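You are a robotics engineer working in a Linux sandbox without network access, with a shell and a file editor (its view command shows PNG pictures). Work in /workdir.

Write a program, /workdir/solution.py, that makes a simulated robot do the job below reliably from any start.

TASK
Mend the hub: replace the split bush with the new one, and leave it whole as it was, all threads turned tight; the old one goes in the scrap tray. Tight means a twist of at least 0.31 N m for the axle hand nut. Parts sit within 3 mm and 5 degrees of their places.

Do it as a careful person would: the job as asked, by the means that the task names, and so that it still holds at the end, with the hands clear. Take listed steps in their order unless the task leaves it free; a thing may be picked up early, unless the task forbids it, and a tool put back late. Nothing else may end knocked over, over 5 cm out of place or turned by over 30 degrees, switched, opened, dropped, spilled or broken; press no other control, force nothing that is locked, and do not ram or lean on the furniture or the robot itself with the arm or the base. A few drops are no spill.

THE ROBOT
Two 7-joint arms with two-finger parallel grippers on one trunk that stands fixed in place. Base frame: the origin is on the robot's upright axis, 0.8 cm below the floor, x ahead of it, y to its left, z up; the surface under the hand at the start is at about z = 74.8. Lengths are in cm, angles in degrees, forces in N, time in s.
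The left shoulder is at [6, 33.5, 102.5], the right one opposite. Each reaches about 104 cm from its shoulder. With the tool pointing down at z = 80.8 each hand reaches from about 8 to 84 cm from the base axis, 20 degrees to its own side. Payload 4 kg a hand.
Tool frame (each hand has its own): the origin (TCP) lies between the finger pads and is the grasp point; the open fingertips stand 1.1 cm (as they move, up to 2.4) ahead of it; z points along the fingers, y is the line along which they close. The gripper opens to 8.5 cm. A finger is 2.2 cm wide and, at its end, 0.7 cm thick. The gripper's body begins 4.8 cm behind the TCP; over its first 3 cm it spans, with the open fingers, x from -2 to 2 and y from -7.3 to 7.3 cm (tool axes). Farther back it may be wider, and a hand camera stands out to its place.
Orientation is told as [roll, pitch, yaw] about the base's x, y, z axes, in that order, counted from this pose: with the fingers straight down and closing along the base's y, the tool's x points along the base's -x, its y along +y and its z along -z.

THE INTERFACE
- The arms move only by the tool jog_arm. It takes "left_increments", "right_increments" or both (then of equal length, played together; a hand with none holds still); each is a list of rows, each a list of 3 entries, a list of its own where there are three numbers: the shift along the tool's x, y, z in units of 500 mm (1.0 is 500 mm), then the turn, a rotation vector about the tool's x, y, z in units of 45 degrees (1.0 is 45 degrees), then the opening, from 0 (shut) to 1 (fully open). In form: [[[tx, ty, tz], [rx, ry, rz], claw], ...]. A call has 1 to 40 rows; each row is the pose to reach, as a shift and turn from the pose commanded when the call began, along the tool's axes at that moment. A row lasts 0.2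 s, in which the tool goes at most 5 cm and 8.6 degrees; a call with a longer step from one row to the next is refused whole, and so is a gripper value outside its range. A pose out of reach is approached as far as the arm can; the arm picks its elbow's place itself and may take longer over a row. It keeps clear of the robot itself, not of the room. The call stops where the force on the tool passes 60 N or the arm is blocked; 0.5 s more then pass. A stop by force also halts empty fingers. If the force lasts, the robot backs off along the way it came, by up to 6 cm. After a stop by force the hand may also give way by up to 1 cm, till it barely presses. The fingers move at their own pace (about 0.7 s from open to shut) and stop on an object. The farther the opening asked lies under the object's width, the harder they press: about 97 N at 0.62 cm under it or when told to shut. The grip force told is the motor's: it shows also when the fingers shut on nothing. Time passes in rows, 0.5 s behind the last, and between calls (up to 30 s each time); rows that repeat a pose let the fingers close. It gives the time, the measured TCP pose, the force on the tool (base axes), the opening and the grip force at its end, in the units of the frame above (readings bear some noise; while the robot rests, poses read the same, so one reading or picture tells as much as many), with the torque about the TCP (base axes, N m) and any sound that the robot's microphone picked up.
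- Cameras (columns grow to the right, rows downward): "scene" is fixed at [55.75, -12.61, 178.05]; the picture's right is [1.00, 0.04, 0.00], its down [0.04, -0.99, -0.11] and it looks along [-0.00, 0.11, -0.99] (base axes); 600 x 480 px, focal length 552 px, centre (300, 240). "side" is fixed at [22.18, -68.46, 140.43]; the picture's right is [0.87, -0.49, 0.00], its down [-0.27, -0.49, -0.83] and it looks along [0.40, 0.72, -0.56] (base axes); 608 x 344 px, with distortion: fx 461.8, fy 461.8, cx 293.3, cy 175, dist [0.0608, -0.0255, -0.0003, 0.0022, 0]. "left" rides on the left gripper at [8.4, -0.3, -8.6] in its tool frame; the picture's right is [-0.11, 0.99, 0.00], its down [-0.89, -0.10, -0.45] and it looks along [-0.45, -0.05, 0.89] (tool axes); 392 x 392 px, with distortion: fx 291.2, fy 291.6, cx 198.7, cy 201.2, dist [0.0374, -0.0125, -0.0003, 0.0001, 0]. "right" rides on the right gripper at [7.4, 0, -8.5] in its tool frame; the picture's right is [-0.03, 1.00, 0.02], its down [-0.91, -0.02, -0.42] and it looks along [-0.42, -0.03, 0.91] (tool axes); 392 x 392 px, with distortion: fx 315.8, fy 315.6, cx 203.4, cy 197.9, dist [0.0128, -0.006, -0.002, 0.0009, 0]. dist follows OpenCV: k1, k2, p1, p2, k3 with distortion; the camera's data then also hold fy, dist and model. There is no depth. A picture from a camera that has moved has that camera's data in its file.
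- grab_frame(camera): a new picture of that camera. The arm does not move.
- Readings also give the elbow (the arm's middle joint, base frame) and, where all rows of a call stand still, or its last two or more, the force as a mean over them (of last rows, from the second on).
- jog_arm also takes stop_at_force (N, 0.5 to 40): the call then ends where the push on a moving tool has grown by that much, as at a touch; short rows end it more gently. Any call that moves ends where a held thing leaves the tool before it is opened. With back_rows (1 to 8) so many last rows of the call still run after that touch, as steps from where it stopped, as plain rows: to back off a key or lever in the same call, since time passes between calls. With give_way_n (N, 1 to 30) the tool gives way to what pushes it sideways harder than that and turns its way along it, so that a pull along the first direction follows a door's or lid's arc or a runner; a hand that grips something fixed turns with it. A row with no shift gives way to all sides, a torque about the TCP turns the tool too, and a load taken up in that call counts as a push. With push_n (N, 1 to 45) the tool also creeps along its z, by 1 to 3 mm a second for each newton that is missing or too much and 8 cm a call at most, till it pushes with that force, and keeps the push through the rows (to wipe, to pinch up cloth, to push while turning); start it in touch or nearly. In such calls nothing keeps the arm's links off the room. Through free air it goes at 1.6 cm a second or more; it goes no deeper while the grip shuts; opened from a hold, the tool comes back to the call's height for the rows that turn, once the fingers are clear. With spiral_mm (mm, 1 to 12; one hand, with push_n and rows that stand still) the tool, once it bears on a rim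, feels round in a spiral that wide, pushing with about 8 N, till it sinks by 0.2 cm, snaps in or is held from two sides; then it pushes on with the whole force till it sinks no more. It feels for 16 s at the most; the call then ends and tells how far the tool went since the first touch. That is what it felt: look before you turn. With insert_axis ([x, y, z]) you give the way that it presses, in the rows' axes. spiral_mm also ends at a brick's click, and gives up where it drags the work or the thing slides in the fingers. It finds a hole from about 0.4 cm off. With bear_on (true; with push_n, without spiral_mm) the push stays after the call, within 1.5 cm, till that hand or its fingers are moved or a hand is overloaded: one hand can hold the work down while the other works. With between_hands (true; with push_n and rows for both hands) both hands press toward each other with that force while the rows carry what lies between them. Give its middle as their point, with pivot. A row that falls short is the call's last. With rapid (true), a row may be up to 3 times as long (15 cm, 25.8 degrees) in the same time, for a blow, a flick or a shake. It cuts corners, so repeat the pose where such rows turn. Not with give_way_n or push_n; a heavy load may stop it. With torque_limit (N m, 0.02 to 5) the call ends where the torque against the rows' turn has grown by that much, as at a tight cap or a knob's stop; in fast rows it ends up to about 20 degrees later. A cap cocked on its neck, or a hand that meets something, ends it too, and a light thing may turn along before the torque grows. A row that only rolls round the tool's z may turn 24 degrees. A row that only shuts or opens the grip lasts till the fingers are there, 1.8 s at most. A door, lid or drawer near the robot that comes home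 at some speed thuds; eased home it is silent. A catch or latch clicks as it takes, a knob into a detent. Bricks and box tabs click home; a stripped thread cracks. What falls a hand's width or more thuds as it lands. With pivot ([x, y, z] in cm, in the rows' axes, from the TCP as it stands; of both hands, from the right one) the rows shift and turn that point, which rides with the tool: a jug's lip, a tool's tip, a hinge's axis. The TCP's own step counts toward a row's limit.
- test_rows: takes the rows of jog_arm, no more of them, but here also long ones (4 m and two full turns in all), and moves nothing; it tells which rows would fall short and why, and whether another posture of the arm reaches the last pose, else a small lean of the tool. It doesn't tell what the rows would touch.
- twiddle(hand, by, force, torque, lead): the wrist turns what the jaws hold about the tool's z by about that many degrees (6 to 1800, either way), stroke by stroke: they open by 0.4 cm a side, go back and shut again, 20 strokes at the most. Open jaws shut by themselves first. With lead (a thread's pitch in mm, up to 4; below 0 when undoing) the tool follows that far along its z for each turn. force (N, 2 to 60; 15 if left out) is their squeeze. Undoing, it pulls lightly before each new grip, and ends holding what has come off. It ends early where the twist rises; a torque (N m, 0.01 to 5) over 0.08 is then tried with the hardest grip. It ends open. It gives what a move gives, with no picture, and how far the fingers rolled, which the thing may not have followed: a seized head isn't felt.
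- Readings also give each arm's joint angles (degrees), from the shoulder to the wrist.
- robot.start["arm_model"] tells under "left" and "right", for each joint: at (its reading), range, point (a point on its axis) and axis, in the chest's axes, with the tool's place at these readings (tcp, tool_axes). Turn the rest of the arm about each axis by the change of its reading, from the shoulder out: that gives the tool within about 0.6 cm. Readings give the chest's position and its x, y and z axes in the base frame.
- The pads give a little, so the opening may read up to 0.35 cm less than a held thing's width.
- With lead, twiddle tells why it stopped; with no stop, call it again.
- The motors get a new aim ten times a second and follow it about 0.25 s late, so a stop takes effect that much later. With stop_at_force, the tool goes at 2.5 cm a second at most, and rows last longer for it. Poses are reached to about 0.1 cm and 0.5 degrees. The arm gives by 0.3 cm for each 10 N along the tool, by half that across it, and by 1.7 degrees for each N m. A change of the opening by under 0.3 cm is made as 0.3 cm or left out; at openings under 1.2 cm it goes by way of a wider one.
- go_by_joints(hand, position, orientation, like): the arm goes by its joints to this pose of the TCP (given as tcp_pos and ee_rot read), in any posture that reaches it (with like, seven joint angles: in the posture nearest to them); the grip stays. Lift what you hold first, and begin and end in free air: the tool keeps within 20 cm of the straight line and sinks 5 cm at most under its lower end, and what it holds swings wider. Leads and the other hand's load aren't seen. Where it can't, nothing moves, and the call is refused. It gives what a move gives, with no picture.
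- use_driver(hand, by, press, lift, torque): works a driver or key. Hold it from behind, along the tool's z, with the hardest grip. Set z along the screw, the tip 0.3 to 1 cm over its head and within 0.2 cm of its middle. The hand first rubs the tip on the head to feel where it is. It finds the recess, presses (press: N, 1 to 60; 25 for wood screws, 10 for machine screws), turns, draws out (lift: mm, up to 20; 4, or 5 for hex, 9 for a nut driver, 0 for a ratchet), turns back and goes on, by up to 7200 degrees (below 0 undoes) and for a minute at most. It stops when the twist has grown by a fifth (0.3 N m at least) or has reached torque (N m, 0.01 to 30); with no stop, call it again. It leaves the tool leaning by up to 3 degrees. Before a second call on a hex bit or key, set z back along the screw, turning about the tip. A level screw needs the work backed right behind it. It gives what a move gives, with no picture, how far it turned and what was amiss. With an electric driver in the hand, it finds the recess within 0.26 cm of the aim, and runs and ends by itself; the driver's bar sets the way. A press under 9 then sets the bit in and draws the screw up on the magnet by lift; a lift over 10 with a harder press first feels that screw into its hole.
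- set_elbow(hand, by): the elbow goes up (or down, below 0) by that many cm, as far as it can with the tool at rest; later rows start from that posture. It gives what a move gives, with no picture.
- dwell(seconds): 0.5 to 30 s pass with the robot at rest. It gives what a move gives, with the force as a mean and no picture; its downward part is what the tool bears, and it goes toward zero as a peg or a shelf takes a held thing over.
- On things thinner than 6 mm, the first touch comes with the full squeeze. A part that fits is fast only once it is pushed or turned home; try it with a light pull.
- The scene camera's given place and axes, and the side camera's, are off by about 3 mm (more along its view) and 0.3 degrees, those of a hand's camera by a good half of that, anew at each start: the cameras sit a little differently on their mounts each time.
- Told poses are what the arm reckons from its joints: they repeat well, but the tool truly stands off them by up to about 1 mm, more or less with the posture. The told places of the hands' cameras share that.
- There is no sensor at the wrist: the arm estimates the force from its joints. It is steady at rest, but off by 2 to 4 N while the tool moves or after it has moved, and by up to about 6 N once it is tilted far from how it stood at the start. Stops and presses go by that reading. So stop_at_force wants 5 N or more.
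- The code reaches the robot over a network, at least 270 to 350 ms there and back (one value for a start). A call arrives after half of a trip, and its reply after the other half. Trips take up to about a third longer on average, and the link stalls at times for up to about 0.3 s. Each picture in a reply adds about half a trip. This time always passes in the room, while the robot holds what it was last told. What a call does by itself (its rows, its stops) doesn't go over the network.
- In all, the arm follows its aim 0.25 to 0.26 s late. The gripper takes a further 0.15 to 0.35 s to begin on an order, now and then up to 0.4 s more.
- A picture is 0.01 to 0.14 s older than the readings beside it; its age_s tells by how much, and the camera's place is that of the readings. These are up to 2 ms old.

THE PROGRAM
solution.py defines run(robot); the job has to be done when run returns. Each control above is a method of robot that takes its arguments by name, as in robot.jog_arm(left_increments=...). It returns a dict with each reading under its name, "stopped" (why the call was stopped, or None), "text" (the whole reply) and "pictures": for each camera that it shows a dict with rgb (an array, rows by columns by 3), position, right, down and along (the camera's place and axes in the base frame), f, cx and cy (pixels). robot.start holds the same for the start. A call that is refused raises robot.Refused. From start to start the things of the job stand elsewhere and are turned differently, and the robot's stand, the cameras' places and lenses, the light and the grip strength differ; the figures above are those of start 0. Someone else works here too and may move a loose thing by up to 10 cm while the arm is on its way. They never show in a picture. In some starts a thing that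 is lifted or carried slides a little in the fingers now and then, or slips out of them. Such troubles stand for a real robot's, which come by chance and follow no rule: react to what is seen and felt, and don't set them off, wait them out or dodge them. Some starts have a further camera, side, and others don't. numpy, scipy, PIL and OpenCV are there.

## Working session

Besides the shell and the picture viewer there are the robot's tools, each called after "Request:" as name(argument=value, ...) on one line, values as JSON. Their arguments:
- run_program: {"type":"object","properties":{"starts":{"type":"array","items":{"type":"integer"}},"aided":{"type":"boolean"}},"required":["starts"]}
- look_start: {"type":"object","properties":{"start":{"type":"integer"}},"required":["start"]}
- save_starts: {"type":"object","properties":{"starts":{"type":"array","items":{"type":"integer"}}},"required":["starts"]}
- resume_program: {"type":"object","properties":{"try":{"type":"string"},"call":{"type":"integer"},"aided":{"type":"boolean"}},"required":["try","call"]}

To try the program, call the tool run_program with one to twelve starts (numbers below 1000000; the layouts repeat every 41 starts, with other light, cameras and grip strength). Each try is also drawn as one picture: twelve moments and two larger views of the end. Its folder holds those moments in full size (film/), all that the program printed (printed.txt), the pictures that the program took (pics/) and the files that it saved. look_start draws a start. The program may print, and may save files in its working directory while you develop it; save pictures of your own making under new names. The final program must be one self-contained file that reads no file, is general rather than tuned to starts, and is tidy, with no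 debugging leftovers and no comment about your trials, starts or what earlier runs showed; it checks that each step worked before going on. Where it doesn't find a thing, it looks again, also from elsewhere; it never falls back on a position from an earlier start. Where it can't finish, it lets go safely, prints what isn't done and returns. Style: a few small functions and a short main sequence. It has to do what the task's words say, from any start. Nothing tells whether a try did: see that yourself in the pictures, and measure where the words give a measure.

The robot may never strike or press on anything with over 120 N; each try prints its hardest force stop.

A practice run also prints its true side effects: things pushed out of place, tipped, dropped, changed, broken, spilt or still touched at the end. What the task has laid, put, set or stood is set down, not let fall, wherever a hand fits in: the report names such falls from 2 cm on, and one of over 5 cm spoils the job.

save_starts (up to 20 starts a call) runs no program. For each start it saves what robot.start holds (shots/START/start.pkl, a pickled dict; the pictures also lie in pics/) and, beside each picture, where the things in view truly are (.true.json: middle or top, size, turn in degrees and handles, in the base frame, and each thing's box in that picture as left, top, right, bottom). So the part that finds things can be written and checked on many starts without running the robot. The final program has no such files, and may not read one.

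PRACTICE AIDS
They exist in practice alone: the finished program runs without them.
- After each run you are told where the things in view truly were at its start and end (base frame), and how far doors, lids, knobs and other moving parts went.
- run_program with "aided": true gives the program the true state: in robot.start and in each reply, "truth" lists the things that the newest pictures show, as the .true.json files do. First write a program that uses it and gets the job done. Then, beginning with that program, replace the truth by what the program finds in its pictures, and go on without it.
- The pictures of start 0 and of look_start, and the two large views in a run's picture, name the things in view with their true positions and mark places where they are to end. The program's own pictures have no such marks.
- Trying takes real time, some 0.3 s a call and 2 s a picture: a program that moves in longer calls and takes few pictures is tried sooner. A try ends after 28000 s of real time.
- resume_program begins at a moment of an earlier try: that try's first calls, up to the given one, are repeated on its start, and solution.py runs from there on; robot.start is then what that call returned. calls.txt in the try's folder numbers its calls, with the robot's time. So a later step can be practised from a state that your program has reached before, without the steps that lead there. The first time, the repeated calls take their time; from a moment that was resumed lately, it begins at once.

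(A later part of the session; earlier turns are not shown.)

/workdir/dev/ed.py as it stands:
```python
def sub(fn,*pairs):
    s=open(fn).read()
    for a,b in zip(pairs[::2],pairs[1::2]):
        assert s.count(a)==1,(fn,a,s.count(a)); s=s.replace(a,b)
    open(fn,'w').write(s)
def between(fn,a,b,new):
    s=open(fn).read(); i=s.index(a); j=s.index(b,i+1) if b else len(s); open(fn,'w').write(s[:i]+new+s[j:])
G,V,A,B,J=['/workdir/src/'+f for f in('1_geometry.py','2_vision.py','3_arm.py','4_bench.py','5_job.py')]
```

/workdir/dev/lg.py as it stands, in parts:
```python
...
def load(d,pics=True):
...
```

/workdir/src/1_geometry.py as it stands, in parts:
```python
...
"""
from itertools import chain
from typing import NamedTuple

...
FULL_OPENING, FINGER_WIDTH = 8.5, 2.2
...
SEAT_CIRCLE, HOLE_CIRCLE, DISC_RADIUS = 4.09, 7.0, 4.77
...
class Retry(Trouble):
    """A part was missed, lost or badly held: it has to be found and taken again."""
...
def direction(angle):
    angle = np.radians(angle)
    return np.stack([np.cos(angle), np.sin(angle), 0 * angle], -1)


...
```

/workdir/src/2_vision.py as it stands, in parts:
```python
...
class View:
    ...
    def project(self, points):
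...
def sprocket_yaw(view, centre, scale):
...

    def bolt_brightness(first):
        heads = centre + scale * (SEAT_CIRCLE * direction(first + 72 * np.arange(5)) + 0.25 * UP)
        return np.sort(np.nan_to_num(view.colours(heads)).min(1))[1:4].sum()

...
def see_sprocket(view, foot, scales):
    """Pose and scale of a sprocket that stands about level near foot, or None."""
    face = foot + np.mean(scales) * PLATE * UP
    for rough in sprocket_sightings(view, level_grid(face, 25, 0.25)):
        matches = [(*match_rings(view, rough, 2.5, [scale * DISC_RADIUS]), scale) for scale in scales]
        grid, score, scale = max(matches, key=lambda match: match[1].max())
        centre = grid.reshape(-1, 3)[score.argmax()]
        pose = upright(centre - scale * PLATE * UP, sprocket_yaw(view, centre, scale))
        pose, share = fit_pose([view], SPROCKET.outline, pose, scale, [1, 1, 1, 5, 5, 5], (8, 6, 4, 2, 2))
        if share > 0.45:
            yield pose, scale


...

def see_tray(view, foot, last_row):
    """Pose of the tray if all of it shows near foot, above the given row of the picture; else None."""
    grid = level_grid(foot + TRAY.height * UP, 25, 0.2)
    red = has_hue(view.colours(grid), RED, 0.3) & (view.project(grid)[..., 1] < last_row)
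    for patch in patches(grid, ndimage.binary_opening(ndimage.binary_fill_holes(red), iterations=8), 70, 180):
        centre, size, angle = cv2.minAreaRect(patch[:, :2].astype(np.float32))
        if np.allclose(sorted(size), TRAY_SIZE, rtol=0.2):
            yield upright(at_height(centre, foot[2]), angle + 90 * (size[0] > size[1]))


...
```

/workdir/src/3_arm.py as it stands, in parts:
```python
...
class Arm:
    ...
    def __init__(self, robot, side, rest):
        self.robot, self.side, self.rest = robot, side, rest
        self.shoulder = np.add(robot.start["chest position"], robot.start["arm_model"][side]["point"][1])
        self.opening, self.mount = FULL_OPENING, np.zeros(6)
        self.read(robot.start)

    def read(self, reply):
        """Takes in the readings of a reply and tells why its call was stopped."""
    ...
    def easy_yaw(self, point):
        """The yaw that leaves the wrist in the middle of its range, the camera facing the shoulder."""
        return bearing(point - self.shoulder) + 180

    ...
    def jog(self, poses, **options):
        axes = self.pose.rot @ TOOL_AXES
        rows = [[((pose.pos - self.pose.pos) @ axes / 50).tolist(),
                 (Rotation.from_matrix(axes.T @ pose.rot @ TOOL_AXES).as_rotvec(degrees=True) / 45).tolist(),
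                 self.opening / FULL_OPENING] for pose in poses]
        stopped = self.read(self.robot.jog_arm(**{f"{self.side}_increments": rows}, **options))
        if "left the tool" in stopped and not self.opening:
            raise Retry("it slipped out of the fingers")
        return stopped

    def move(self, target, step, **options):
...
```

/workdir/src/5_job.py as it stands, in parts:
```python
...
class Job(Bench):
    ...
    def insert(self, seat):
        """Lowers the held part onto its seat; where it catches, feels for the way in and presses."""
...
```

View /workdir/start0/pics/000_scene.png

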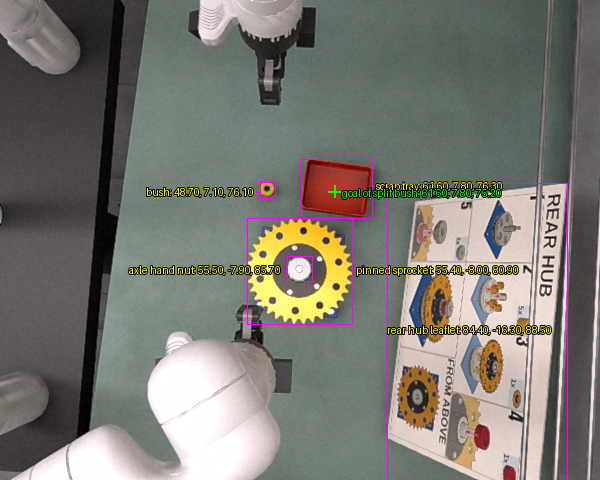

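```bash
cd /workdir && ls runs shots | head -100; ls runs/012_start0; cat dev/lg.py dev/show.py dev/track.py dev/stats.py dev/slides.py
```

```text
runs:
003_start0
004_start0
005_start0
006_start0
007_start0
008_start0
009_start1
009_start28
009_start29
009_start4
009_start5
009_start7
010_start28
011_start1
011_start29
012_start0
012_start10
012_start11
012_start12
012_start13
012_start2
012_start3
012_start5
012_start6
012_start7
012_start8
012_start9
013_start2
014_start2
015_start8
016_start5
017_start5

shots:
0
1
10
11
12
13
14
15
16
17
18
19
2
20
21
22
23
24
25
26
27
28
29
3
30
31
32
33
34
35
36
37
38
39
4
5
6
7
8
9
calls.txt
film
film.png
log.pkl
pics
printed.txt
solution.py
import pickle,sys,numpy as np,cv2,glob
from scipy.spatial.transform import Rotation as Rot
def load(d,pics=True):
    if not d.startswith('runs'): d='runs/'+d
    L=pickle.load(open(glob.glob(d+'/**/log.pkl',recursive=True)[0],'rb'))
    last={}
    for n,kw,r,st in L:
        if pics:
            for p in r['pictures'].values(): p['rgb']=cv2.imdecode(p['rgb'],1)
        for k,v in last.items():
            if k.startswith(('left_','right_')) or k=='t': r.setdefault(k,v)
        last=r
    return L
def hand(L):
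    for n,kw,r,st in L:
        if kw.get('camera') in('left','right'): return kw['camera']
    return L[-1][2]['job']['side']
def f(v): return ','.join('%g'%x for x in v)
if __name__=='__main__':
    L=load(sys.argv[1],False); h=hand(L); print('==',sys.argv[1],h,'scale %.3f table %.2f'%(L[-1][2]['job']['scale'],L[-1][2]['job']['table']))
    for i in range(int(sys.argv[2]),min(len(L),int(sys.argv[3])+1)):
        n,kw,r,st=L[i]; N=r.get('notes',[]); F=[x for x in N if 'share' in x]
        where='>'.join(x for x in st if x not in('call','jog','move','picture','persist','<genexpr>','first'))[-30:]
        if n=='grab_frame':
            b=max(F,key=lambda x:x['share']) if F else None
            print(i,where,'PIC',kw['camera'][:2],*([f(b['pos']),'ln',f(b['lean']),'sh',b['share']] if b else []),*[x['trouble'] for x in N if 'trouble' in x])
        else: print(i,int(r['t']),where,*[f'{k[:4]}={v:.3g}' for k,v in kw.items() if k in('by','push_n','spiral_mm')],f(r[h+'_tcp_pos']),'R',f(r[h+'_ee_rot']),'F',f(r[h+'_contact_force']),'w',r[h+'_gripper_width'],(r['stopped'] or '').split('): ')[-1][:45],r.get('fingers rolled',''),*([f(r[h+'_joint angles'])] if 'j' in sys.argv[4:] else []),*([l for l in r['text'].split('\n') if not l.startswith(('left','right','chest','t:','stopped'))] if 'push_n' in kw else []))
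import sys; sys.path.insert(0,'dev')
from lg import *
# show.py cols scale RUN:i,j RUN:k
T=[]
for a in sys.argv[3:]:
    run,ii=a.split(':'); L=load(run)
    for i in ii.split(','):
        im=list(L[int(i)][2]['pictures'].values())[0]['rgb'][...,::-1]; s=float(sys.argv[2])*392/im.shape[1]
        im=cv2.resize(im,None,fx=s,fy=s,interpolation=cv2.INTER_AREA if s<1 else cv2.INTER_CUBIC); n=round(392*float(sys.argv[2]))
        t=np.zeros((n,n,3),np.uint8); t[:im.shape[0],:im.shape[1]]=im[:n,:n]; cv2.putText(t,f'{run[9:]}:{i}',(3,14),0,.5,(255,0,255),1); T.append(t)
c=int(sys.argv[1]); T+=[T[0]*0]*(-len(T)%c)
cv2.imwrite('pics/m.png',np.vstack([np.hstack(T[k:k+c]) for k in range(0,len(T),c)]))
import sys; sys.path.insert(0,'dev')
from lg import *
L=load(sys.argv[1]); last={}
for i,(n,kw,r,st) in enumerate(L):
    for t in r.get('truth',[]):
        if t['name'] in sys.argv[2:] and 'centre' in t:
            k=(tuple(t['centre']),t['tilt'])
            if not any(np.linalg.norm(np.array(k[0])-o[0])<.25 and abs(k[1]-o[1])<3 for o in last.setdefault(t['name'],[])): print(i,t['name'][-6:],t['centre'],t['tilt'],end='; '); last[t['name']].append(k)
import sys; sys.path.insert(0,'dev')
from lg import *
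R={}
for d in sorted(sum((glob.glob('runs/'+a+'_*') for a in sys.argv[1:]),[])):
    L=load(d,False); h=hand(L)
    for i,(n,kw,r,st) in enumerate(L):
        if 'plumb' not in st or 'truth' not in r: continue
        b=max([x for x in r['notes'] if 'share' in x],key=lambda x:x['share'])
        T=[(np.linalg.norm(np.array([*t['centre'][:2],t['foot_top_z'][0]])-b['pos']),k) for k,t in enumerate(r['truth']) if 'centre' in t]
        if not T: continue
        t=r['truth'][min(T)[1]]; e=b['pos']-np.array([*t['centre'][:2],t['foot_top_z'][0]])
        if t['name'][0]=='p': e[:2]+=.08*np.array([np.cos(np.radians(t['yaw'])),np.sin(np.radians(t['yaw']))])
        R.setdefault((t['name'],st[st.index('plumb')-1]),[]).append((b['share'],np.hypot(*e[:2]),e[2],d[14:],i))
for k in sorted(R):
    a=np.array([x[:3] for x in R[k]]); p=lambda c,q:f(np.percentile(a[:,c],q).round(2))
    print(*k,len(a),'share',p(0,[0,10,50]),'xy',p(1,[50,90,100]),'z',p(2,[0,10,50,90,100]),'low',[x[3]+':'+str(x[4]) for x in sorted(R[k])[:2]],'far',[x[3]+':'+str(x[4]) for x in sorted(R[k],key=lambda x:-x[1]-abs(x[2]))[:2]])
import sys; sys.path.insert(0,'dev')
from lg import *
N={'sprocket':'pinned sprocket','hand nut':'axle hand nut','spacer':'axle spacer','split bush':'split bush','new bush':'bush'}
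for d in sorted(sum((glob.glob('runs/'+a+'_*') for a in sys.argv[1:]),[])):
    L=load(d,False); h=hand(L); last=None; out=[]
    for i,(n,kw,r,st) in enumerate(L):
        held=r.get('job',{}).get('held')
        if not held or r['job']['opening']: last=None; continue
        if n=='grab_frame': continue
        R=Rot.from_euler('xyz',r[h+'_ee_rot'],degrees=True).as_matrix(); tcp=np.array(r[h+'_tcp_pos'])
        T=[t for t in r.get('truth',[]) if t['name']==N[held] and 'centre' in t]
        if 'left the tool' in (r['stopped'] or ''): out.append(f"{i} DROP {held} in {st[-4]} h={tcp[2]-r['job']['table']:.0f} dhub={np.linalg.norm((tcp-r['job']['hub'][0])[:2]):.0f} dt={r['t']-t0:.0f} ->{[(t['centre'],t['tilt']) for t in T][:1]}"); last=None; continue
        if not T: continue
        t=min(T,key=lambda t:np.linalg.norm(t['centre']-tcp)); o=R.T@(t['centre']-tcp)
        if np.linalg.norm(o)>6: continue
        if last is None: t0=L[i-1][2]['t']
        if last is not None and np.linalg.norm(o-last)>.2: out.append(f"{i} {held} {st[-4][:6]} dt={r['t']-t0:.0f} d={f((R@(o-last)).round(1))} tilt {t['tilt']}")
        last=o
    if out: print(d[5:],'; '.join(out))
```

```bash
cd /workdir && python3 dev/lg.py 014_start2 0 30; python3 dev/lg.py 015_start8 0 30; sed -n '/^def body/,/^def run/p' runs/015_start8/solution.py; python3 dev/lg.py 017_start5 0 60 j | cut -c1-230; sed -n '/^def body/,/^def run/p' runs/017_start5/solution.py
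```

```text
def body(job):
    a=job.arm; say(a,'start'); z=a.pose.pos[2]
    def tq(): return _W[0].log[-1][2][a.side+'_torque']
    for t,f in ((0,10),(1,2),(1,2),(-3,2),(0,10),(2,10),(-4,12),(4,14)):
        st=a.jog([a.pose.turned(t*k/8) for k in range(1,9)],push_n=f,insert_axis=[0,0,-1]); say(a,(t,f),st[-40:]+str(tq()))
        print([ (t['centre'],t['yaw'],t['tilt']) for t in _W[0].log[-1][2]['truth'] if t['name'] in('split bush','pinned sprocket') and apart(np.array(t['centre']),a.pose.pos)<2])
        if a.pose.pos[2]>z+1: break

def run(robot): body(rebuild(robot))
def body(job):
    a=job.arm
    def s(t):
        r=_W[0].log[-1][2] if a.side+'_elbow' in _W[0].log[-1][2] else _W[0].log[-2][2]
        say(a,t); print('   ',r[a.side+'_joint angles'],r[a.side+'_elbow'],r['t'],[(t['centre'],t['tilt']) for t in r['truth'] if t['name'][0]=='p'])
    a.go_aside(); s('aside'); a.unwind(); s('unwound')
    seat=job.seat(SPROCKET); job.open_for(SPROCKET); job.travel(job.grasp(SPROCKET,seat).raised(4)); s('over')
    a.shift_elbow(-15); s('elbow'); print(_W[0].log[-1][2]['stopped'])
    job.close_on(SPROCKET,seat); s('grip'); job.lift(SPROCKET); s('lifted')
    spot=job.free_spot(SPROCKET).turned(job.hold.yaw); job.carry(spot); s('carried'); job.carry(seat); s('back'); job.insert(seat); s('in'); job.release(); s('off'); print(job.plumb(SPROCKET,seat,-.4,1.6,.05).pos-seat.pos)
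    a.shift_elbow(30); s('elbow')

def run(robot): body(rebuild(robot))Traceback (most recent call last):
  File "/workdir/dev/lg.py", line 20, in <module>
    L=load(sys.argv[1],False); h=hand(L); print('==',sys.argv[1],h,'scale %.3f table %.2f'%(L[-1][2]['job']['scale'],L[-1][2]['job']['table']))
                                                                                            ~~~~~~~~^^^^^^^
KeyError: 'job'
Traceback (most recent call last):
  File "/workdir/dev/lg.py", line 20, in <module>
    L=load(sys.argv[1],False); h=hand(L); print('==',sys.argv[1],h,'scale %.3f table %.2f'%(L[-1][2]['job']['scale'],L[-1][2]['job']['table']))
                                 ~~~~^^^
  File "/workdir/dev/lg.py", line 17, in hand
    return L[-1][2]['job']['side']
           ~~~~~~~~^^^^^^^
KeyError: 'job'
Traceback (most recent call last):
  File "/workdir/dev/lg.py", line 20, in <module>
    L=load(sys.argv[1],False); h=hand(L); print('==',sys.argv[1],h,'scale %.3f table %.2f'%(L[-1][2]['job']['scale'],L[-1][2]['job']['table']))
                                                                                            ~~~~~~~~^^^^^^^
KeyError: 'job'
```

```bash
cd /workdir && ls shots/0 shots/0/pics; python3 - <<'E'
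import json,numpy as np,pickle
for s in range(40):
    T=json.load(open(f'shots/{s}/pics/000_scene.true.json'))
    T=T if isinstance(T,list) else T.get('things',T)
    if s==0: print(T)
    D={t['name']:t for t in T}
    c=lambda n:np.array(D[n]['centre'][:2]) if n in D and 'centre' in D[n] else np.array([np.nan]*2)
    h=c('pinned sprocket')
    print(s,h.round(0),'bush',(c('bush')-h).round(0),'tray',(c('scrap tray')-h).round(0),'leaf',(c('rear hub leaflet')-h).round(0), 'tilt',D.get('bush',{}).get('tilt'))
E
```

```text
shots/0:
pics
start.pkl

shots/0/pics:
000_left.json
000_left.png
000_left.true.json
000_right.json
000_right.png
000_right.true.json
000_scene.json
000_scene.png
000_scene.true.json
000_side.json
000_side.png
000_side.true.json
[{'name': 'bush', 'centre': [48.7, 7.1, 76.1], 'size': [2.6, 2.5, 2.6], 'yaw': -82.0, 'tilt': 0, 'foot_top_z': [74.8, 77.4], 'box': [260, 182, 275, 198]}, {'name': 'pinned sprocket', 'centre': [55.4, -8.0, 80.9], 'size': [18.1, 18.2, 4.6], 'yaw': -93.0, 'tilt': 0, 'foot_top_z': [78.6, 83.2], 'box': [247, 218, 352, 324]}, {'name': 'axle spacer', 'centre': [55.5, -7.9, 83.9], 'size': [3.2, 3.0, 1.4], 'yaw': -93.0, 'tilt': 0, 'foot_top_z': [83.2, 84.6]}, {'name': 'axle hand nut', 'centre': [55.5, -7.9, 85.7], 'size': [4.2, 4.2, 1.7], 'yaw': -24.0, 'tilt': 0, 'foot_top_z': [84.8, 86.5], 'box': [287, 256, 312, 281]}, {'name': 'cush scrap', 'top': [61.6, 7.8, 75.2], 'size': [8.9, 11.8], 'yaw': 85.0}, {'name': 'scrap tray', 'centre': [61.6, 7.8, 76.3], 'size': [9.4, 12.3, 2.9], 'yaw': 85.0, 'tilt': 0, 'foot_top_z': [74.8, 77.7], 'box': [301, 159, 372, 218]}, {'name': 'rear hub leaflet', 'centre': [84.4, -16.3, 88.5], 'size': [43.4, 19.9, 27.4], 'yaw': -95.0, 'tilt': 0, 'foot_top_z': [74.8, 102.2], 'box': [387, 183, 567, 480]}]
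0 [55. -8.] bush [-7. 15.] tray [ 6. 16.] leaf [29. -8.] tilt 0
1 [68. 19.] bush [ 5. 18.] tray [-18.   9.] leaf [nan nan] tilt 0
2 [ 70. -12.] bush [-14.  10.] tray [nan nan] leaf [nan nan] tilt 0
3 [ 63. -12.] bush [-11.  -7.] tray [-5. 21.] leaf [nan nan] tilt 0
4 [61. 28.] bush [13.  3.] tray [-9. 29.] leaf [nan nan] tilt 0
5 [68. -3.] bush [  2. -11.] tray [nan nan] leaf [nan nan] tilt 0
6 [ 56. -17.] bush [-16.  11.] tray [ 2. 16.] leaf [nan nan] tilt 0
7 [ 60. -12.] bush [-19.   1.] tray [nan nan] leaf [nan nan] tilt 0
8 [ 63. -21.] bush [-1. 18.] tray [-1. 31.] leaf [nan nan] tilt 0
9 [67.  2.] bush [-16.   2.] tray [ 2. 18.] leaf [nan nan] tilt 0
10 [69. 22.] bush [-13.   1.] tray [-11.  17.] leaf [nan nan] tilt 0
11 [ 60. -33.] bush [ -9. -12.] tray [nan nan] leaf [nan nan] tilt 0
12 [68. 10.] bush [ -2. -15.] tray [-8. 30.] leaf [nan nan] tilt 0
13 [68. -6.] bush [-12.  16.] tray [-5. 30.] leaf [nan nan] tilt 0
14 [63. 14.] bush [-15.   5.] tray [ 2. 15.] leaf [nan nan] tilt 0
15 [ 66. -11.] bush [-13.   6.] tray [-2. 14.] leaf [nan nan] tilt 0
16 [63.  6.] bush [-24.  14.] tray [-7. 28.] leaf [nan nan] tilt 0
17 [ 66. -12.] bush [ 1. 13.] tray [-16.  19.] leaf [nan nan] tilt 0
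18 [64. 32.] bush [13.  2.] tray [nan nan] leaf [nan nan] tilt 0
19 [ 71. -10.] bush [-13.  -4.] tray [-14.  15.] leaf [nan nan] tilt 0
20 [ 69. -21.] bush [-12.  -6.] tray [nan nan] leaf [nan nan] tilt 0
21 [ 64. -24.] bush [-17.  11.] tray [ 4. 30.] leaf [nan nan] tilt 0
22 [ 57. -27.] bush [-16.  17.] tray [ 2. 17.] leaf [ 22. -16.] tilt 0
23 [ 64. -14.] bush [10.  6.] tray [-1. 22.] leaf [nan nan] tilt 0
24 [ 66. -34.] bush [-11.  10.] tray [nan nan] leaf [nan nan] tilt 0
25 [63. -6.] bush [-11.   6.] tray [-7. 24.] leaf [nan nan] tilt 0
26 [ 65. -12.] bush [ -9. -10.] tray [ 7. 31.] leaf [nan nan] tilt 0
27 [ 60. -20.] bush [-7. 13.] tray [nan nan] leaf [nan nan] tilt 0
28 [ 70. -19.] bush [ 6. 21.] tray [-15.   7.] leaf [nan nan] tilt 0
29 [69.  1.] bush [-5. 15.] tray [-15.   6.] leaf [nan nan] tilt 0
30 [61. -5.] bush [-0. 12.] tray [-4. 24.] leaf [nan nan] tilt 0
31 [63. -2.] bush [ -1. -10.] tray [ 1. 32.] leaf [nan nan] tilt 0
32 [65. 15.] bush [-14.  13.] tray [-9. 28.] leaf [nan nan] tilt 0
33 [ 69. -15.] bush [  9. -14.] tray [nan nan] leaf [nan nan] tilt 0
34 [67. -6.] bush [-12.  -8.] tray [ 3. 29.] leaf [nan nan] tilt 0
35 [64. -9.] bush [-12.   5.] tray [ 4. 27.] leaf [nan nan] tilt 0
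36 [ 67. -18.] bush [ 2. 17.] tray [ 6. 28.] leaf [nan nan] tilt 0
37 [ 57. -16.] bush [ -5. -13.] tray [-2. 30.] leaf [nan nan] tilt 0
38 [ 56. -18.] bush [-12.  23.] tray [ 0. 29.] leaf [nan nan] tilt 0
39 [ 61. -18.] bush [  4. -12.] tray [ 2. 32.] leaf [26. -8.] tilt 0
```

```bash
cd /workdir && cat runs/014_start2/printed.txt | head -30; cat runs/015_start8/printed.txt | head -30; cat runs/017_start5/printed.txt | head -40; python3 - <<'E'
import cv2,numpy as np
T=[]
for s in range(40):
    im=cv2.imread(f'shots/{s}/pics/000_scene.png'); im=cv2.resize(im,(200,160),interpolation=cv2.INTER_AREA); cv2.putText(im,str(s),(3,14),0,.5,(255,0,255),1); T.append(im)
cv2.imwrite('pics/m.png',np.vstack([np.hstack(T[k:k+8]) for k in range(0,40,8)]))
E
```

```text
start [69.89 -8.26 81.01] [-0.  -0.1] 120.7 F [-1.4  1.2  0.5] w 2.41 
5 [69.93 -8.3  82.29] [0.2 0.1] 125.8 F [ 0.7 -0.2 -0.8] w 2.41 [0.05, 0.01, -0.09]
[([70.0, -8.3, 79.7], -97.0)]
cpu 0 calls 4 presses [2]
start [ 66.61 -18.66  80.21] [-0.2  0.1] 59.1 F [-1.8 -0.1  1.6] w 2.42 
(0, 10) [ 66.6  -18.66  80.21] [-0.2  0.1] 59.1 F [ 4.3  0.9 -9.2] w 2.42 [0.21, -0.03, 0.08]
[([66.6, -18.7, 77.6], -91.0, 0)]
(1, 2) [ 66.6  -18.67  80.22] [-0.1  0.2] 59.6 F [-1.5  0.4  1.4] w 2.42 [0.02, -0.2, -0.32]
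[([66.6, -18.7, 77.7], -91.0, 0)]
(1, 2) [ 66.6  -18.69  80.22] [-0.   0.4] 60.6 F [-1.1  0.  -2.1] w 2.42 [0.14, -0.2, -0.35]
[([66.6, -18.7, 77.7], -90.0, 0)]
(-3, 2) [ 66.61 -18.68  80.23] [0.1 0.4] 58.8 F [-2.1 -0.5 -1.5] w 2.38 [0.15, -0.32, 0.3]
[([66.6, -18.7, 77.7], -90.0, 0)]
(0, 10) [ 66.61 -18.68  80.23] [0.1 0.4] 58.5 F [  1.5   1.  -10.7] w 2.38 [0.09, -0.56, 0.12]
[([66.6, -18.7, 77.7], -90.0, 0)]
(2, 10) [ 66.6  -18.68  80.25] [-0.   0.4] 59.6 F [  1.9   1.3 -10.4] w 2.38 [0.16, -0.29, -0.31]
[([66.5, -18.7, 77.7], -89.0, 0)]
(-4, 12) [ 66.56 -18.67  80.28] [-0.1  0.3] 56.8 F [  2.    0.  -11.3] w 2.38 [0.15, -0.14, 0.33]
[([66.5, -18.7, 77.7], -90.0, 0)]
(4, 14) [ 66.6  -18.7   82.84] [ 0.1 -0. ] 60.5 F [-0.4 -0.2 -0.4] w 2.38 [0.05, -0.05, -0.07]
[([66.6, -18.7, 80.2], -86.0, 0)]
cpu 0 calls 10 presses [2, 3, 4, 5, 6, 7, 8, 9]
aside [ 32.98 -47.93 105.82] [ 0.3 -0.1] 152.2 F [-0.1  1.7  0.9] w 4.52 
    [1.1, -0.2, 30.7, 104.5, -0.2, 75.8, 1.9] [6.2, -33.57, 144.6] 405.1 [([67.9, -2.6, 79.5], 0)]
unwound [ 32.97 -47.96 105.82] [ 0.2 -0. ] 152.3 F [-0.2  1.1  1. ] w 4.52 
    [1.1, -0.2, 30.7, 104.5, -0.1, 75.8, 2.0] [6.2, -33.57, 144.6] 407.6 [([67.9, -2.6, 79.5], 0)]
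over [67.24 -2.89 86.55] [ 17.8 -35.9] 206.5 F [-2.3  1.3  0.1] w 6.53 
    [25.7, 41.4, -0.3, 97.9, -13.9, 0.7, 14.5] [31.29, -21.39, 134.08] 416.2 [([67.9, -2.6, 79.5], 0)]
elbow [67.23 -2.85 86.55] [ 17.8 -35.7] 206.3 F [-0.8  3.4  1.5] w 6.53 
    [62.6, 57.6, 65.1, 99.3, -102.1, 44.1, 75.0] [23.29, -1.6, 124.5] 421.5 [([67.9, -2.6, 79.5], 0)]
None
grip [67.28 -2.81 82.61] [ 18.1 -35.6] 206.7 F [-1.1  2.4  1. ] w 4.35 
    [61.6, 62.1, 63.3, 100.1, -109.6, 44.7, 80.5] [24.62, -0.51, 121.71] 426.6 [([67.9, -2.6, 79.5], 0)]
lifted [67.21 -2.81 93.12] [ 17.8 -35.9] 206.4 F [ -2.3   3.4 -12.2] w 4.35 
    [64.8, 52.1, 70.0, 96.4, -90.5, 46.2, 65.5] [21.21, -3.02, 127.91] 435.4 [([67.9, -2.6, 90.0], 1)]
carried [ 61.71 -25.98  93.39] [  6.1 -39. ] 187.7 F [ -0.1   2.9 -12.3] w 4.35 
    [56.3, 43.5, 78.3, 118.9, -95.8, 47.2, 82.6] [23.19, -9.11, 132.62] 440.3 [([62.3, -26.0, 90.2], 0)]
back [67.55 -2.74 93.59] [ 17.8 -34.8] 207.3 F [ -1.    2.2 -13.5] w 4.35 
    [64.0, 52.3, 70.5, 94.3, -88.1, 48.1, 63.6] [21.61, -3.2, 127.81] 444.7 [([68.2, -2.6, 90.4], 0)]
in [67.28 -2.75 82.62] [ 18.2 -36.1] 206.8 F [-0.6 -3.1 -7.4] w 4.32 
    [60.8, 60.6, 60.6, 100.5, -110.3, 42.2, 82.8] [24.7, -1.2, 122.69] 477.6 [([67.9, -2.6, 79.5], 0)]
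off [67.3  -2.59 87.49] [ 19.6 -35.8] 207.0 F [-1.   3.6  1.4] w 6.55 
    [60.7, 54.7, 61.7, 99.4, -101.7, 42.5, 77.6] [23.72, -3.18, 126.3] 485.7 [([67.9, -2.6, 79.5], 0)]
[-0.0786216  -0.02763759 -0.02115157]
elbow [67.34 -2.67 87.51] [ 19.5 -35.3] 206.9 F [-2.1  2.6  0.8] w 6.55 
    [39.6, 41.8, 22.7, 98.1, -88.2, 15.6, 81.3] [28.09, -15.5, 133.69] 489.0 [([67.9, -2.6, 79.5], 0)]
cpu 3 calls 38 presses [30]
```

View /workdir/pics/m.png

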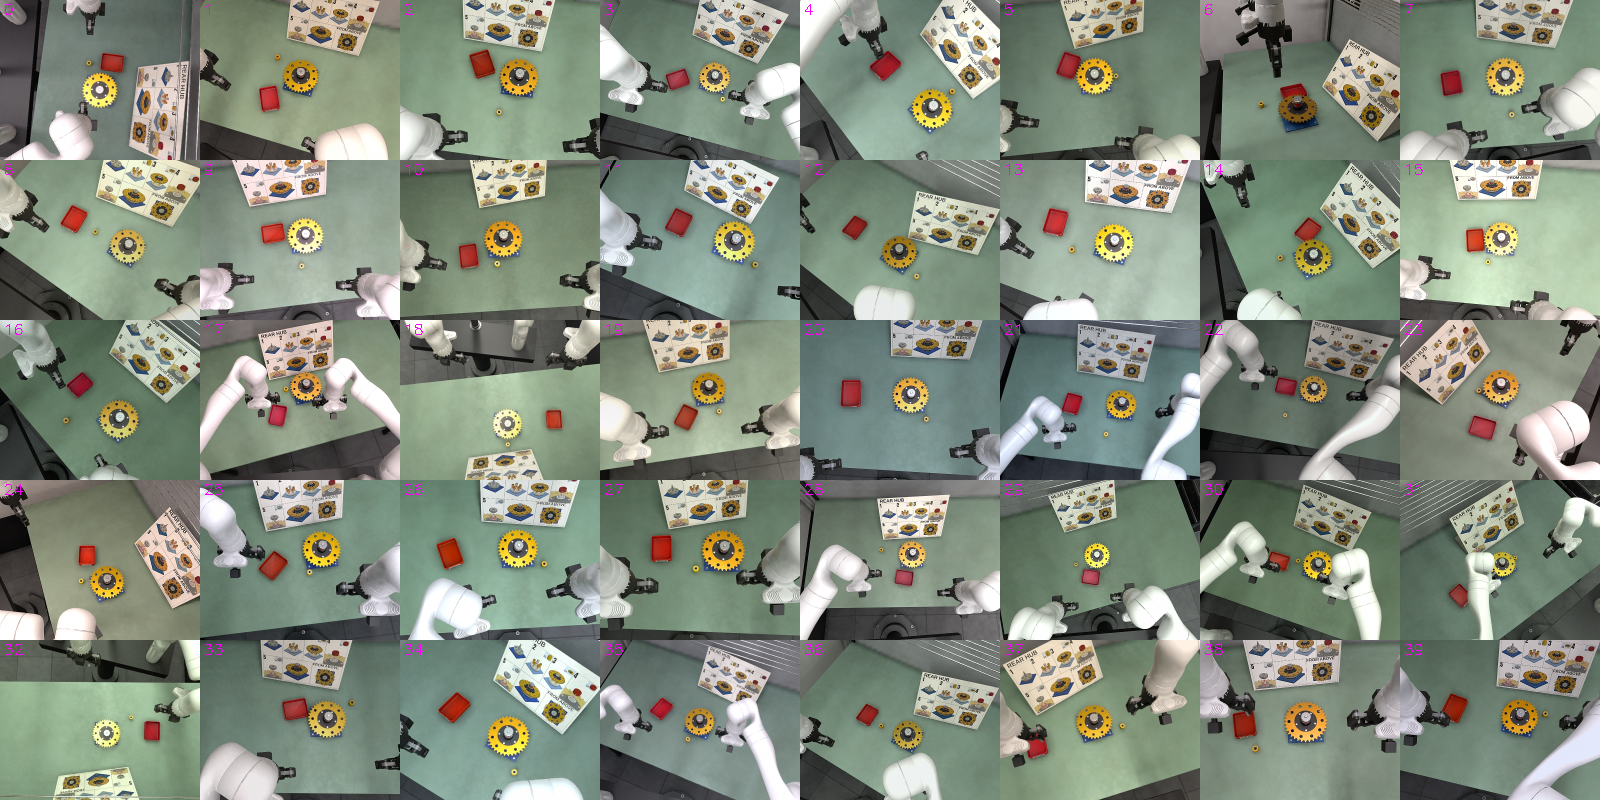

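```bash
cd /workdir && python3 dev/stats.py 011 012; for s in 6 7 9; do cat runs/012_start$s/printed.txt; done
```

```text
axle hand nut close_on 24 share 0.77,0.81,0.86 xy 0.07,0.18,0.2 z -0.07,-0.02,0.04,0.14,0.26 low ['3:45', '1:45'] far ['5:45', '0:46']
axle hand nut fit 4 share 0.91,0.91,0.94 xy 0.11,0.2,0.21 z -0.12,-0.11,-0.06,0.01,0.03 low ['1:259', '0:250'] far ['11:242', '0:250']
axle hand nut held_pose 85 share 0.12,0.78,0.86 xy 0.09,0.18,16.84 z -0.07,-0.02,0.06,0.18,14.73 low ['9:191', '0:56'] far ['9:191', '5:60']
axle hand nut nut_on_axle 79 share 0.24,0.57,0.76 xy 0.07,0.17,0.21 z -0.12,-0.07,0.05,0.18,0.37 low ['6:41', '6:37'] far ['0:263', '11:253']
axle spacer close_on 20 share 0.51,0.58,0.7 xy 0.09,0.17,0.23 z -0.08,-0.05,0.02,0.06,0.13 low ['3:70', '5:69'] far ['5:69', '6:220']
axle spacer fit 7 share 0.64,0.69,0.8 xy 0.09,0.16,0.17 z -0.04,-0.03,0.1,0.13,0.14 low ['10:227', '29:222'] far ['6:237', '10:227']
axle spacer held_pose 69 share 0.29,0.67,0.81 xy 0.11,0.19,0.24 z -0.44,-0.05,0.02,0.12,0.18 low ['10:259', '10:224'] far ['10:259', '5:75']
bush close_on 8 share 0.74,0.79,0.82 xy 0.1,0.14,0.17 z -0.04,-0.01,0.02,0.06,0.08 low ['11:148', '1:155'] far ['11:148', '0:153']
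bush fit 8 share 0.62,0.66,0.76 xy 0.12,0.16,0.16 z -0.1,-0.09,0,0.12,0.22 low ['11:164', '1:174'] far ['11:164', '9:165']
bush held_pose 34 share 0.73,0.77,0.83 xy 0.1,0.17,0.17 z -0.09,-0.04,0.01,0.07,0.09 low ['11:161', '6:179'] far ['29:159', '0:158']
pinned sprocket close_on 21 share 0.48,0.58,0.77 xy 0.09,0.16,0.2 z -0.05,-0.04,0.01,0.06,0.11 low ['5:87', '6:102'] far ['5:87', '6:102']
pinned sprocket fit 7 share 0.84,0.85,0.86 xy 0.08,0.18,0.23 z -0.04,-0.03,0.03,0.07,0.08 low ['11:190', '7:198'] far ['11:190', '0:195']
pinned sprocket held_pose 66 share 0.46,0.76,0.83 xy 0.09,0.17,0.2 z -0.08,-0.01,0.08,0.16,0.42 low ['9:187', '6:205'] far ['29:186', '29:90']
split bush close_on 12 share 0.71,0.71,0.78 xy 0.11,0.18,0.19 z -0.02,0,0.03,0.07,0.07 low ['6:136', '2:124'] far ['0:124', '11:119']
split bush held_pose 30 share 0.75,0.75,0.83 xy 0.11,0.21,0.31 z -0.09,-0.06,0.02,0.26,0.41 low ['3:123', '11:122'] far ['13:128', '13:131']
  @ 41 Trying again: the hand nut is not seen where it should be.
  @ 244 Trying again: the hand nut has been moved.
  @ 276 Trying again: the hand nut does not go home.
  @ 277 Stopped: the arm did not get where it was sent: stopped in row 8 (right hand): the arm was blocked; the commanded pose is now the measured one. Not done: fit the hand nut, tighten the hand nut.
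  @ 278 cpu 13 calls 279 presses [232, 268, 271, 274]
Traceback (most recent call last):
  File "solution.py", line 870, in run
    try: _inner_run(w)
         ~~~~~~~~~~^^^
  File "solution.py", line 832, in run
    job.recover()
    ~~~~~~~~~~~^^
  File "solution.py", line 699, in recover
    self.arm.rise(self.table + AXLE_TOP * self.scale + 7.5, 1.0)
    ~~~~~~~~~~~~~^^^^^^^^^^^^^^^^^^^^^^^^^^^^^^^^^^^^^^^^^^^^^^^
  File "solution.py", line 403, in rise
    self.go(Pose(at_height(self.pose.pos, height), self.pose.rot), step)
    ~~~~~~~^^^^^^^^^^^^^^^^^^^^^^^^^^^^^^^^^^^^^^^^^^^^^^^^^^^^^^^^^^^^^
  File "solution.py", line 395, in go
    raise Retry(f"the arm did not get where it was sent: {stopped}")
<run_path>.Retry: the arm did not get where it was sent: stopped in row 8 (right hand): the arm was blocked; the commanded pose is now the measured one
  @ 259 Trying again: the hand nut does not go home.
  @ 300 Trying again: the hand nut does not go home.
  @ 301 Stopped: the arm did not get where it was sent: stopped in row 8 (right hand): the arm was blocked; the commanded pose is now the measured one. Not done: fit the hand nut, tighten the hand nut.
  @ 302 cpu 14 calls 303 presses [167, 251, 254, 257, 292, 295, 298]
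Traceback (most recent call last):
  File "solution.py", line 870, in run
    try: _inner_run(w)
         ~~~~~~~~~~^^^
  File "solution.py", line 832, in run
    job.recover()
    ~~~~~~~~~~~^^
  File "solution.py", line 699, in recover
    self.arm.rise(self.table + AXLE_TOP * self.scale + 7.5, 1.0)
    ~~~~~~~~~~~~~^^^^^^^^^^^^^^^^^^^^^^^^^^^^^^^^^^^^^^^^^^^^^^^
  File "solution.py", line 403, in rise
    self.go(Pose(at_height(self.pose.pos, height), self.pose.rot), step)
    ~~~~~~~^^^^^^^^^^^^^^^^^^^^^^^^^^^^^^^^^^^^^^^^^^^^^^^^^^^^^^^^^^^^^
  File "solution.py", line 395, in go
    raise Retry(f"the arm did not get where it was sent: {stopped}")
<run_path>.Retry: the arm did not get where it was sent: stopped in row 8 (right hand): the arm was blocked; the commanded pose is now the measured one
  @ 172 Trying again: the sprocket has been moved.
  @ 188 Trying again: it slipped out of the fingers.
  @ 191 Stopped: the sprocket is not seen where it should be. Not done: fit the sprocket, fit the spacer, fit the hand nut, tighten the hand nut.
cpu 8 calls 195 presses []
```

```bash
cd /workdir && cp -r src src_old && python3 - <<'E'
import sys; sys.path.insert(0,'dev')
from ed import *
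sub(G,'from itertools import chain\n','from contextlib import suppress\nfrom itertools import chain\n')
sub(V,'"""Pose and scale of a sprocket that stands about level near foot, or None."""','"""Yields pose and scale of what looks like the sprocket, standing about level near foot."""',
 'def see_tray(view, foot, last_row):\n    """Pose of the tray if all of it shows near foot, above the given row of the picture; else None."""',
 'def see_tray(view, foot):\n    """Yields the pose of the tray if all of it shows near foot."""',
 ' & (view.project(grid)[..., 1] < last_row)','',
 '''    def bolt_brightness(first):
        heads = centre + scale * (SEAT_CIRCLE * direction(first + 72''','''    def bolt_brightness(angle):
        heads = centre + scale * (SEAT_CIRCLE * direction(angle + 72''')
sub(A,'the camera facing the shoulder."""','with the camera on the far side."""',
'''        stopped = self.read(self.robot.jog_arm(**{f"{self.side}_increments": rows}, **options))
        if "left the tool" in stopped and not self.opening:
            raise Retry("it slipped out of the fingers")
''','''        stopped = self.read(self.robot.jog_arm(**{f"{self.side}_increments": rows}, **options))
        if self.held_width and abs(self.width - self.held_width) > 0.5:
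            self.held_width = None
            raise Retry("the part slipped out of the fingers")
''',
'self.opening, self.mount = FULL_OPENING, np.zeros(6)','self.opening, self.held_width, self.mount = FULL_OPENING, None, np.zeros(6)')
E
grep -n "left the tool" -r runs/012_start9/calls.txt | head -3; python3 dev/lg.py 012_start9 184 194; python3 - <<'E'
import sys; sys.path.insert(0,'/workdir/dev')
import os; os.chdir('/workdir')
from lg import *
L=load('012_start9',False); print(L[188][2]['text'][:1500]); print(L[188][2]['stopped'])
E
python3 dev/track.py 012_start9 'pinned sprocket' 'axle hand nut'
```

```text
== 012_start9 left scale 1.023 table 73.76
184 fit>pick_up>close_on>plumb PIC le 47.14,29.24,73.76 ln -0.1,0.1 sh 0.75
185 564 fit>pick_up>lift>go 47.16,29.25,80.87 R 0.1,0,169.1 F 1.4,-2.2,-3 w 4.47  
186 567 fit>pick_up>lift>rise>go 47.18,29.29,93.53 R 0.1,-0.1,169.1 F -0.6,-0.8,-2.5 w 4.47  
187 t>pick_up>lift>held_pose>plumb PIC le 47.14,29.3,88.01 ln -0.1,-0.3 sh 0.46
188 570 fit>carry>go 60.07,11.6,93.82 R -0.2,-0.5,178.4 F 1.8,-0.3,-1 w 2.91 the held thing left the tool; the commanded p 
189 recover>park>free_spot>room PIC sc
190 573 recover>park>carry>go 54.47,33.73,94.04 R 0,-0.4,179.1 F 0.3,-0.5,-1.6 w 0.0  
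191 ver>park>carry>held_pose>plumb PIC le 54.4,33.75,88.53 ln -1.3,0.1 sh 0.12 the sprocket is not seen where it should be
192 576 recover>set_opening 54.48,33.69,94.02 R -0.1,-0.4,179.1 F 0.2,-0.4,-1.6 w 1.27  
193 578 recover>rise>go 54.49,33.7,105.85 R -0.1,-0.4,179.1 F 1.3,-0.4,-1.2 w 1.27  
194 580 go_aside>go 32.98,46.76,105.92 R 0.4,0,-154.1 F -0.4,-2.4,-0.2 w 1.27  
t: 570.3
left_tcp_pos: [60.07, 11.6, 93.82]
left_ee_rot: [-0.2, -0.5, 178.4]
left_contact_force: [1.8, -0.3, -1.0]
left_torque: [-0.07, 0.36, 0.11]
left_gripper_width: 2.91
left_finger_force: 2.2
left_joint angles: [13.7, 43.5, -16.4, 63.6, 11.6, 75.0, -27.3]
left_elbow: [34.11, 26.71, 133.11]
right_tcp_pos: [33.02, -37.22, 106.0]
right_ee_rot: [0.1, 0.1, 172.3]
right_contact_force: [-0.4, 0.9, -0.4]
right_torque: [-0.04, 0.04, 0.0]
right_gripper_width: 8.53
right_finger_force: 0.1
right_joint angles: [-18.0, -4.3, -8.2, 108.0, -0.5, 76.1, 2.2]
right_elbow: [2.81, -32.5, 144.39]
left joints allow a turn about the tool's z of: [230.0, -180.0]
chest position: [0.0, 0.01, 102.47]
chest axes: [[1.0, 0.0, 0.0], [0.0, 1.0, -0.0001], [0.0, 0.0001, 1.0]]
heard: thud
stopped in row 8 (left hand): the held thing left the tool; the commanded pose is now the measured one
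stopped in row 8 (left hand): the held thing left the tool; the commanded pose is now the measured one
0 rocket [67.1, 1.8, 80.0] 0; 0 nd nut [67.1, 1.9, 84.7] 0; 36 nd nut [67.1, 1.9, 85.0] 0; 40 nd nut [67.1, 1.9, 85.4] 0; 49 nd nut [67.1, 1.9, 86.3] 0; 51 nd nut [67.1, 1.9, 88.2] 0; 52 nd nut [67.1, 2.0, 90.3] 0; 53 nd nut [67.1, 1.9, 91.8] 0; 56 nd nut [55.9, 17.3, 89.4] 0; 58 nd nut [56.0, 17.2, 79.5] 0; 59 nd nut [56.0, 17.2, 74.6] 0; 88 rocket [67.0, 1.8, 82.1] 0; 89 rocket [67.0, 1.8, 90.9] 0; 92 rocket [43.1, 25.7, 90.8] 0; 94 rocket [42.9, 25.6, 81.0] 0; 95 rocket [43.0, 25.6, 76.1] 0; 171 rocket [47.2, 29.1, 76.1] 0; 185 rocket [47.2, 29.1, 78.2] 0; 186 rocket [47.2, 29.2, 90.3] 0; 188 rocket [54.6, 14.0, 76.9] 13; 
```

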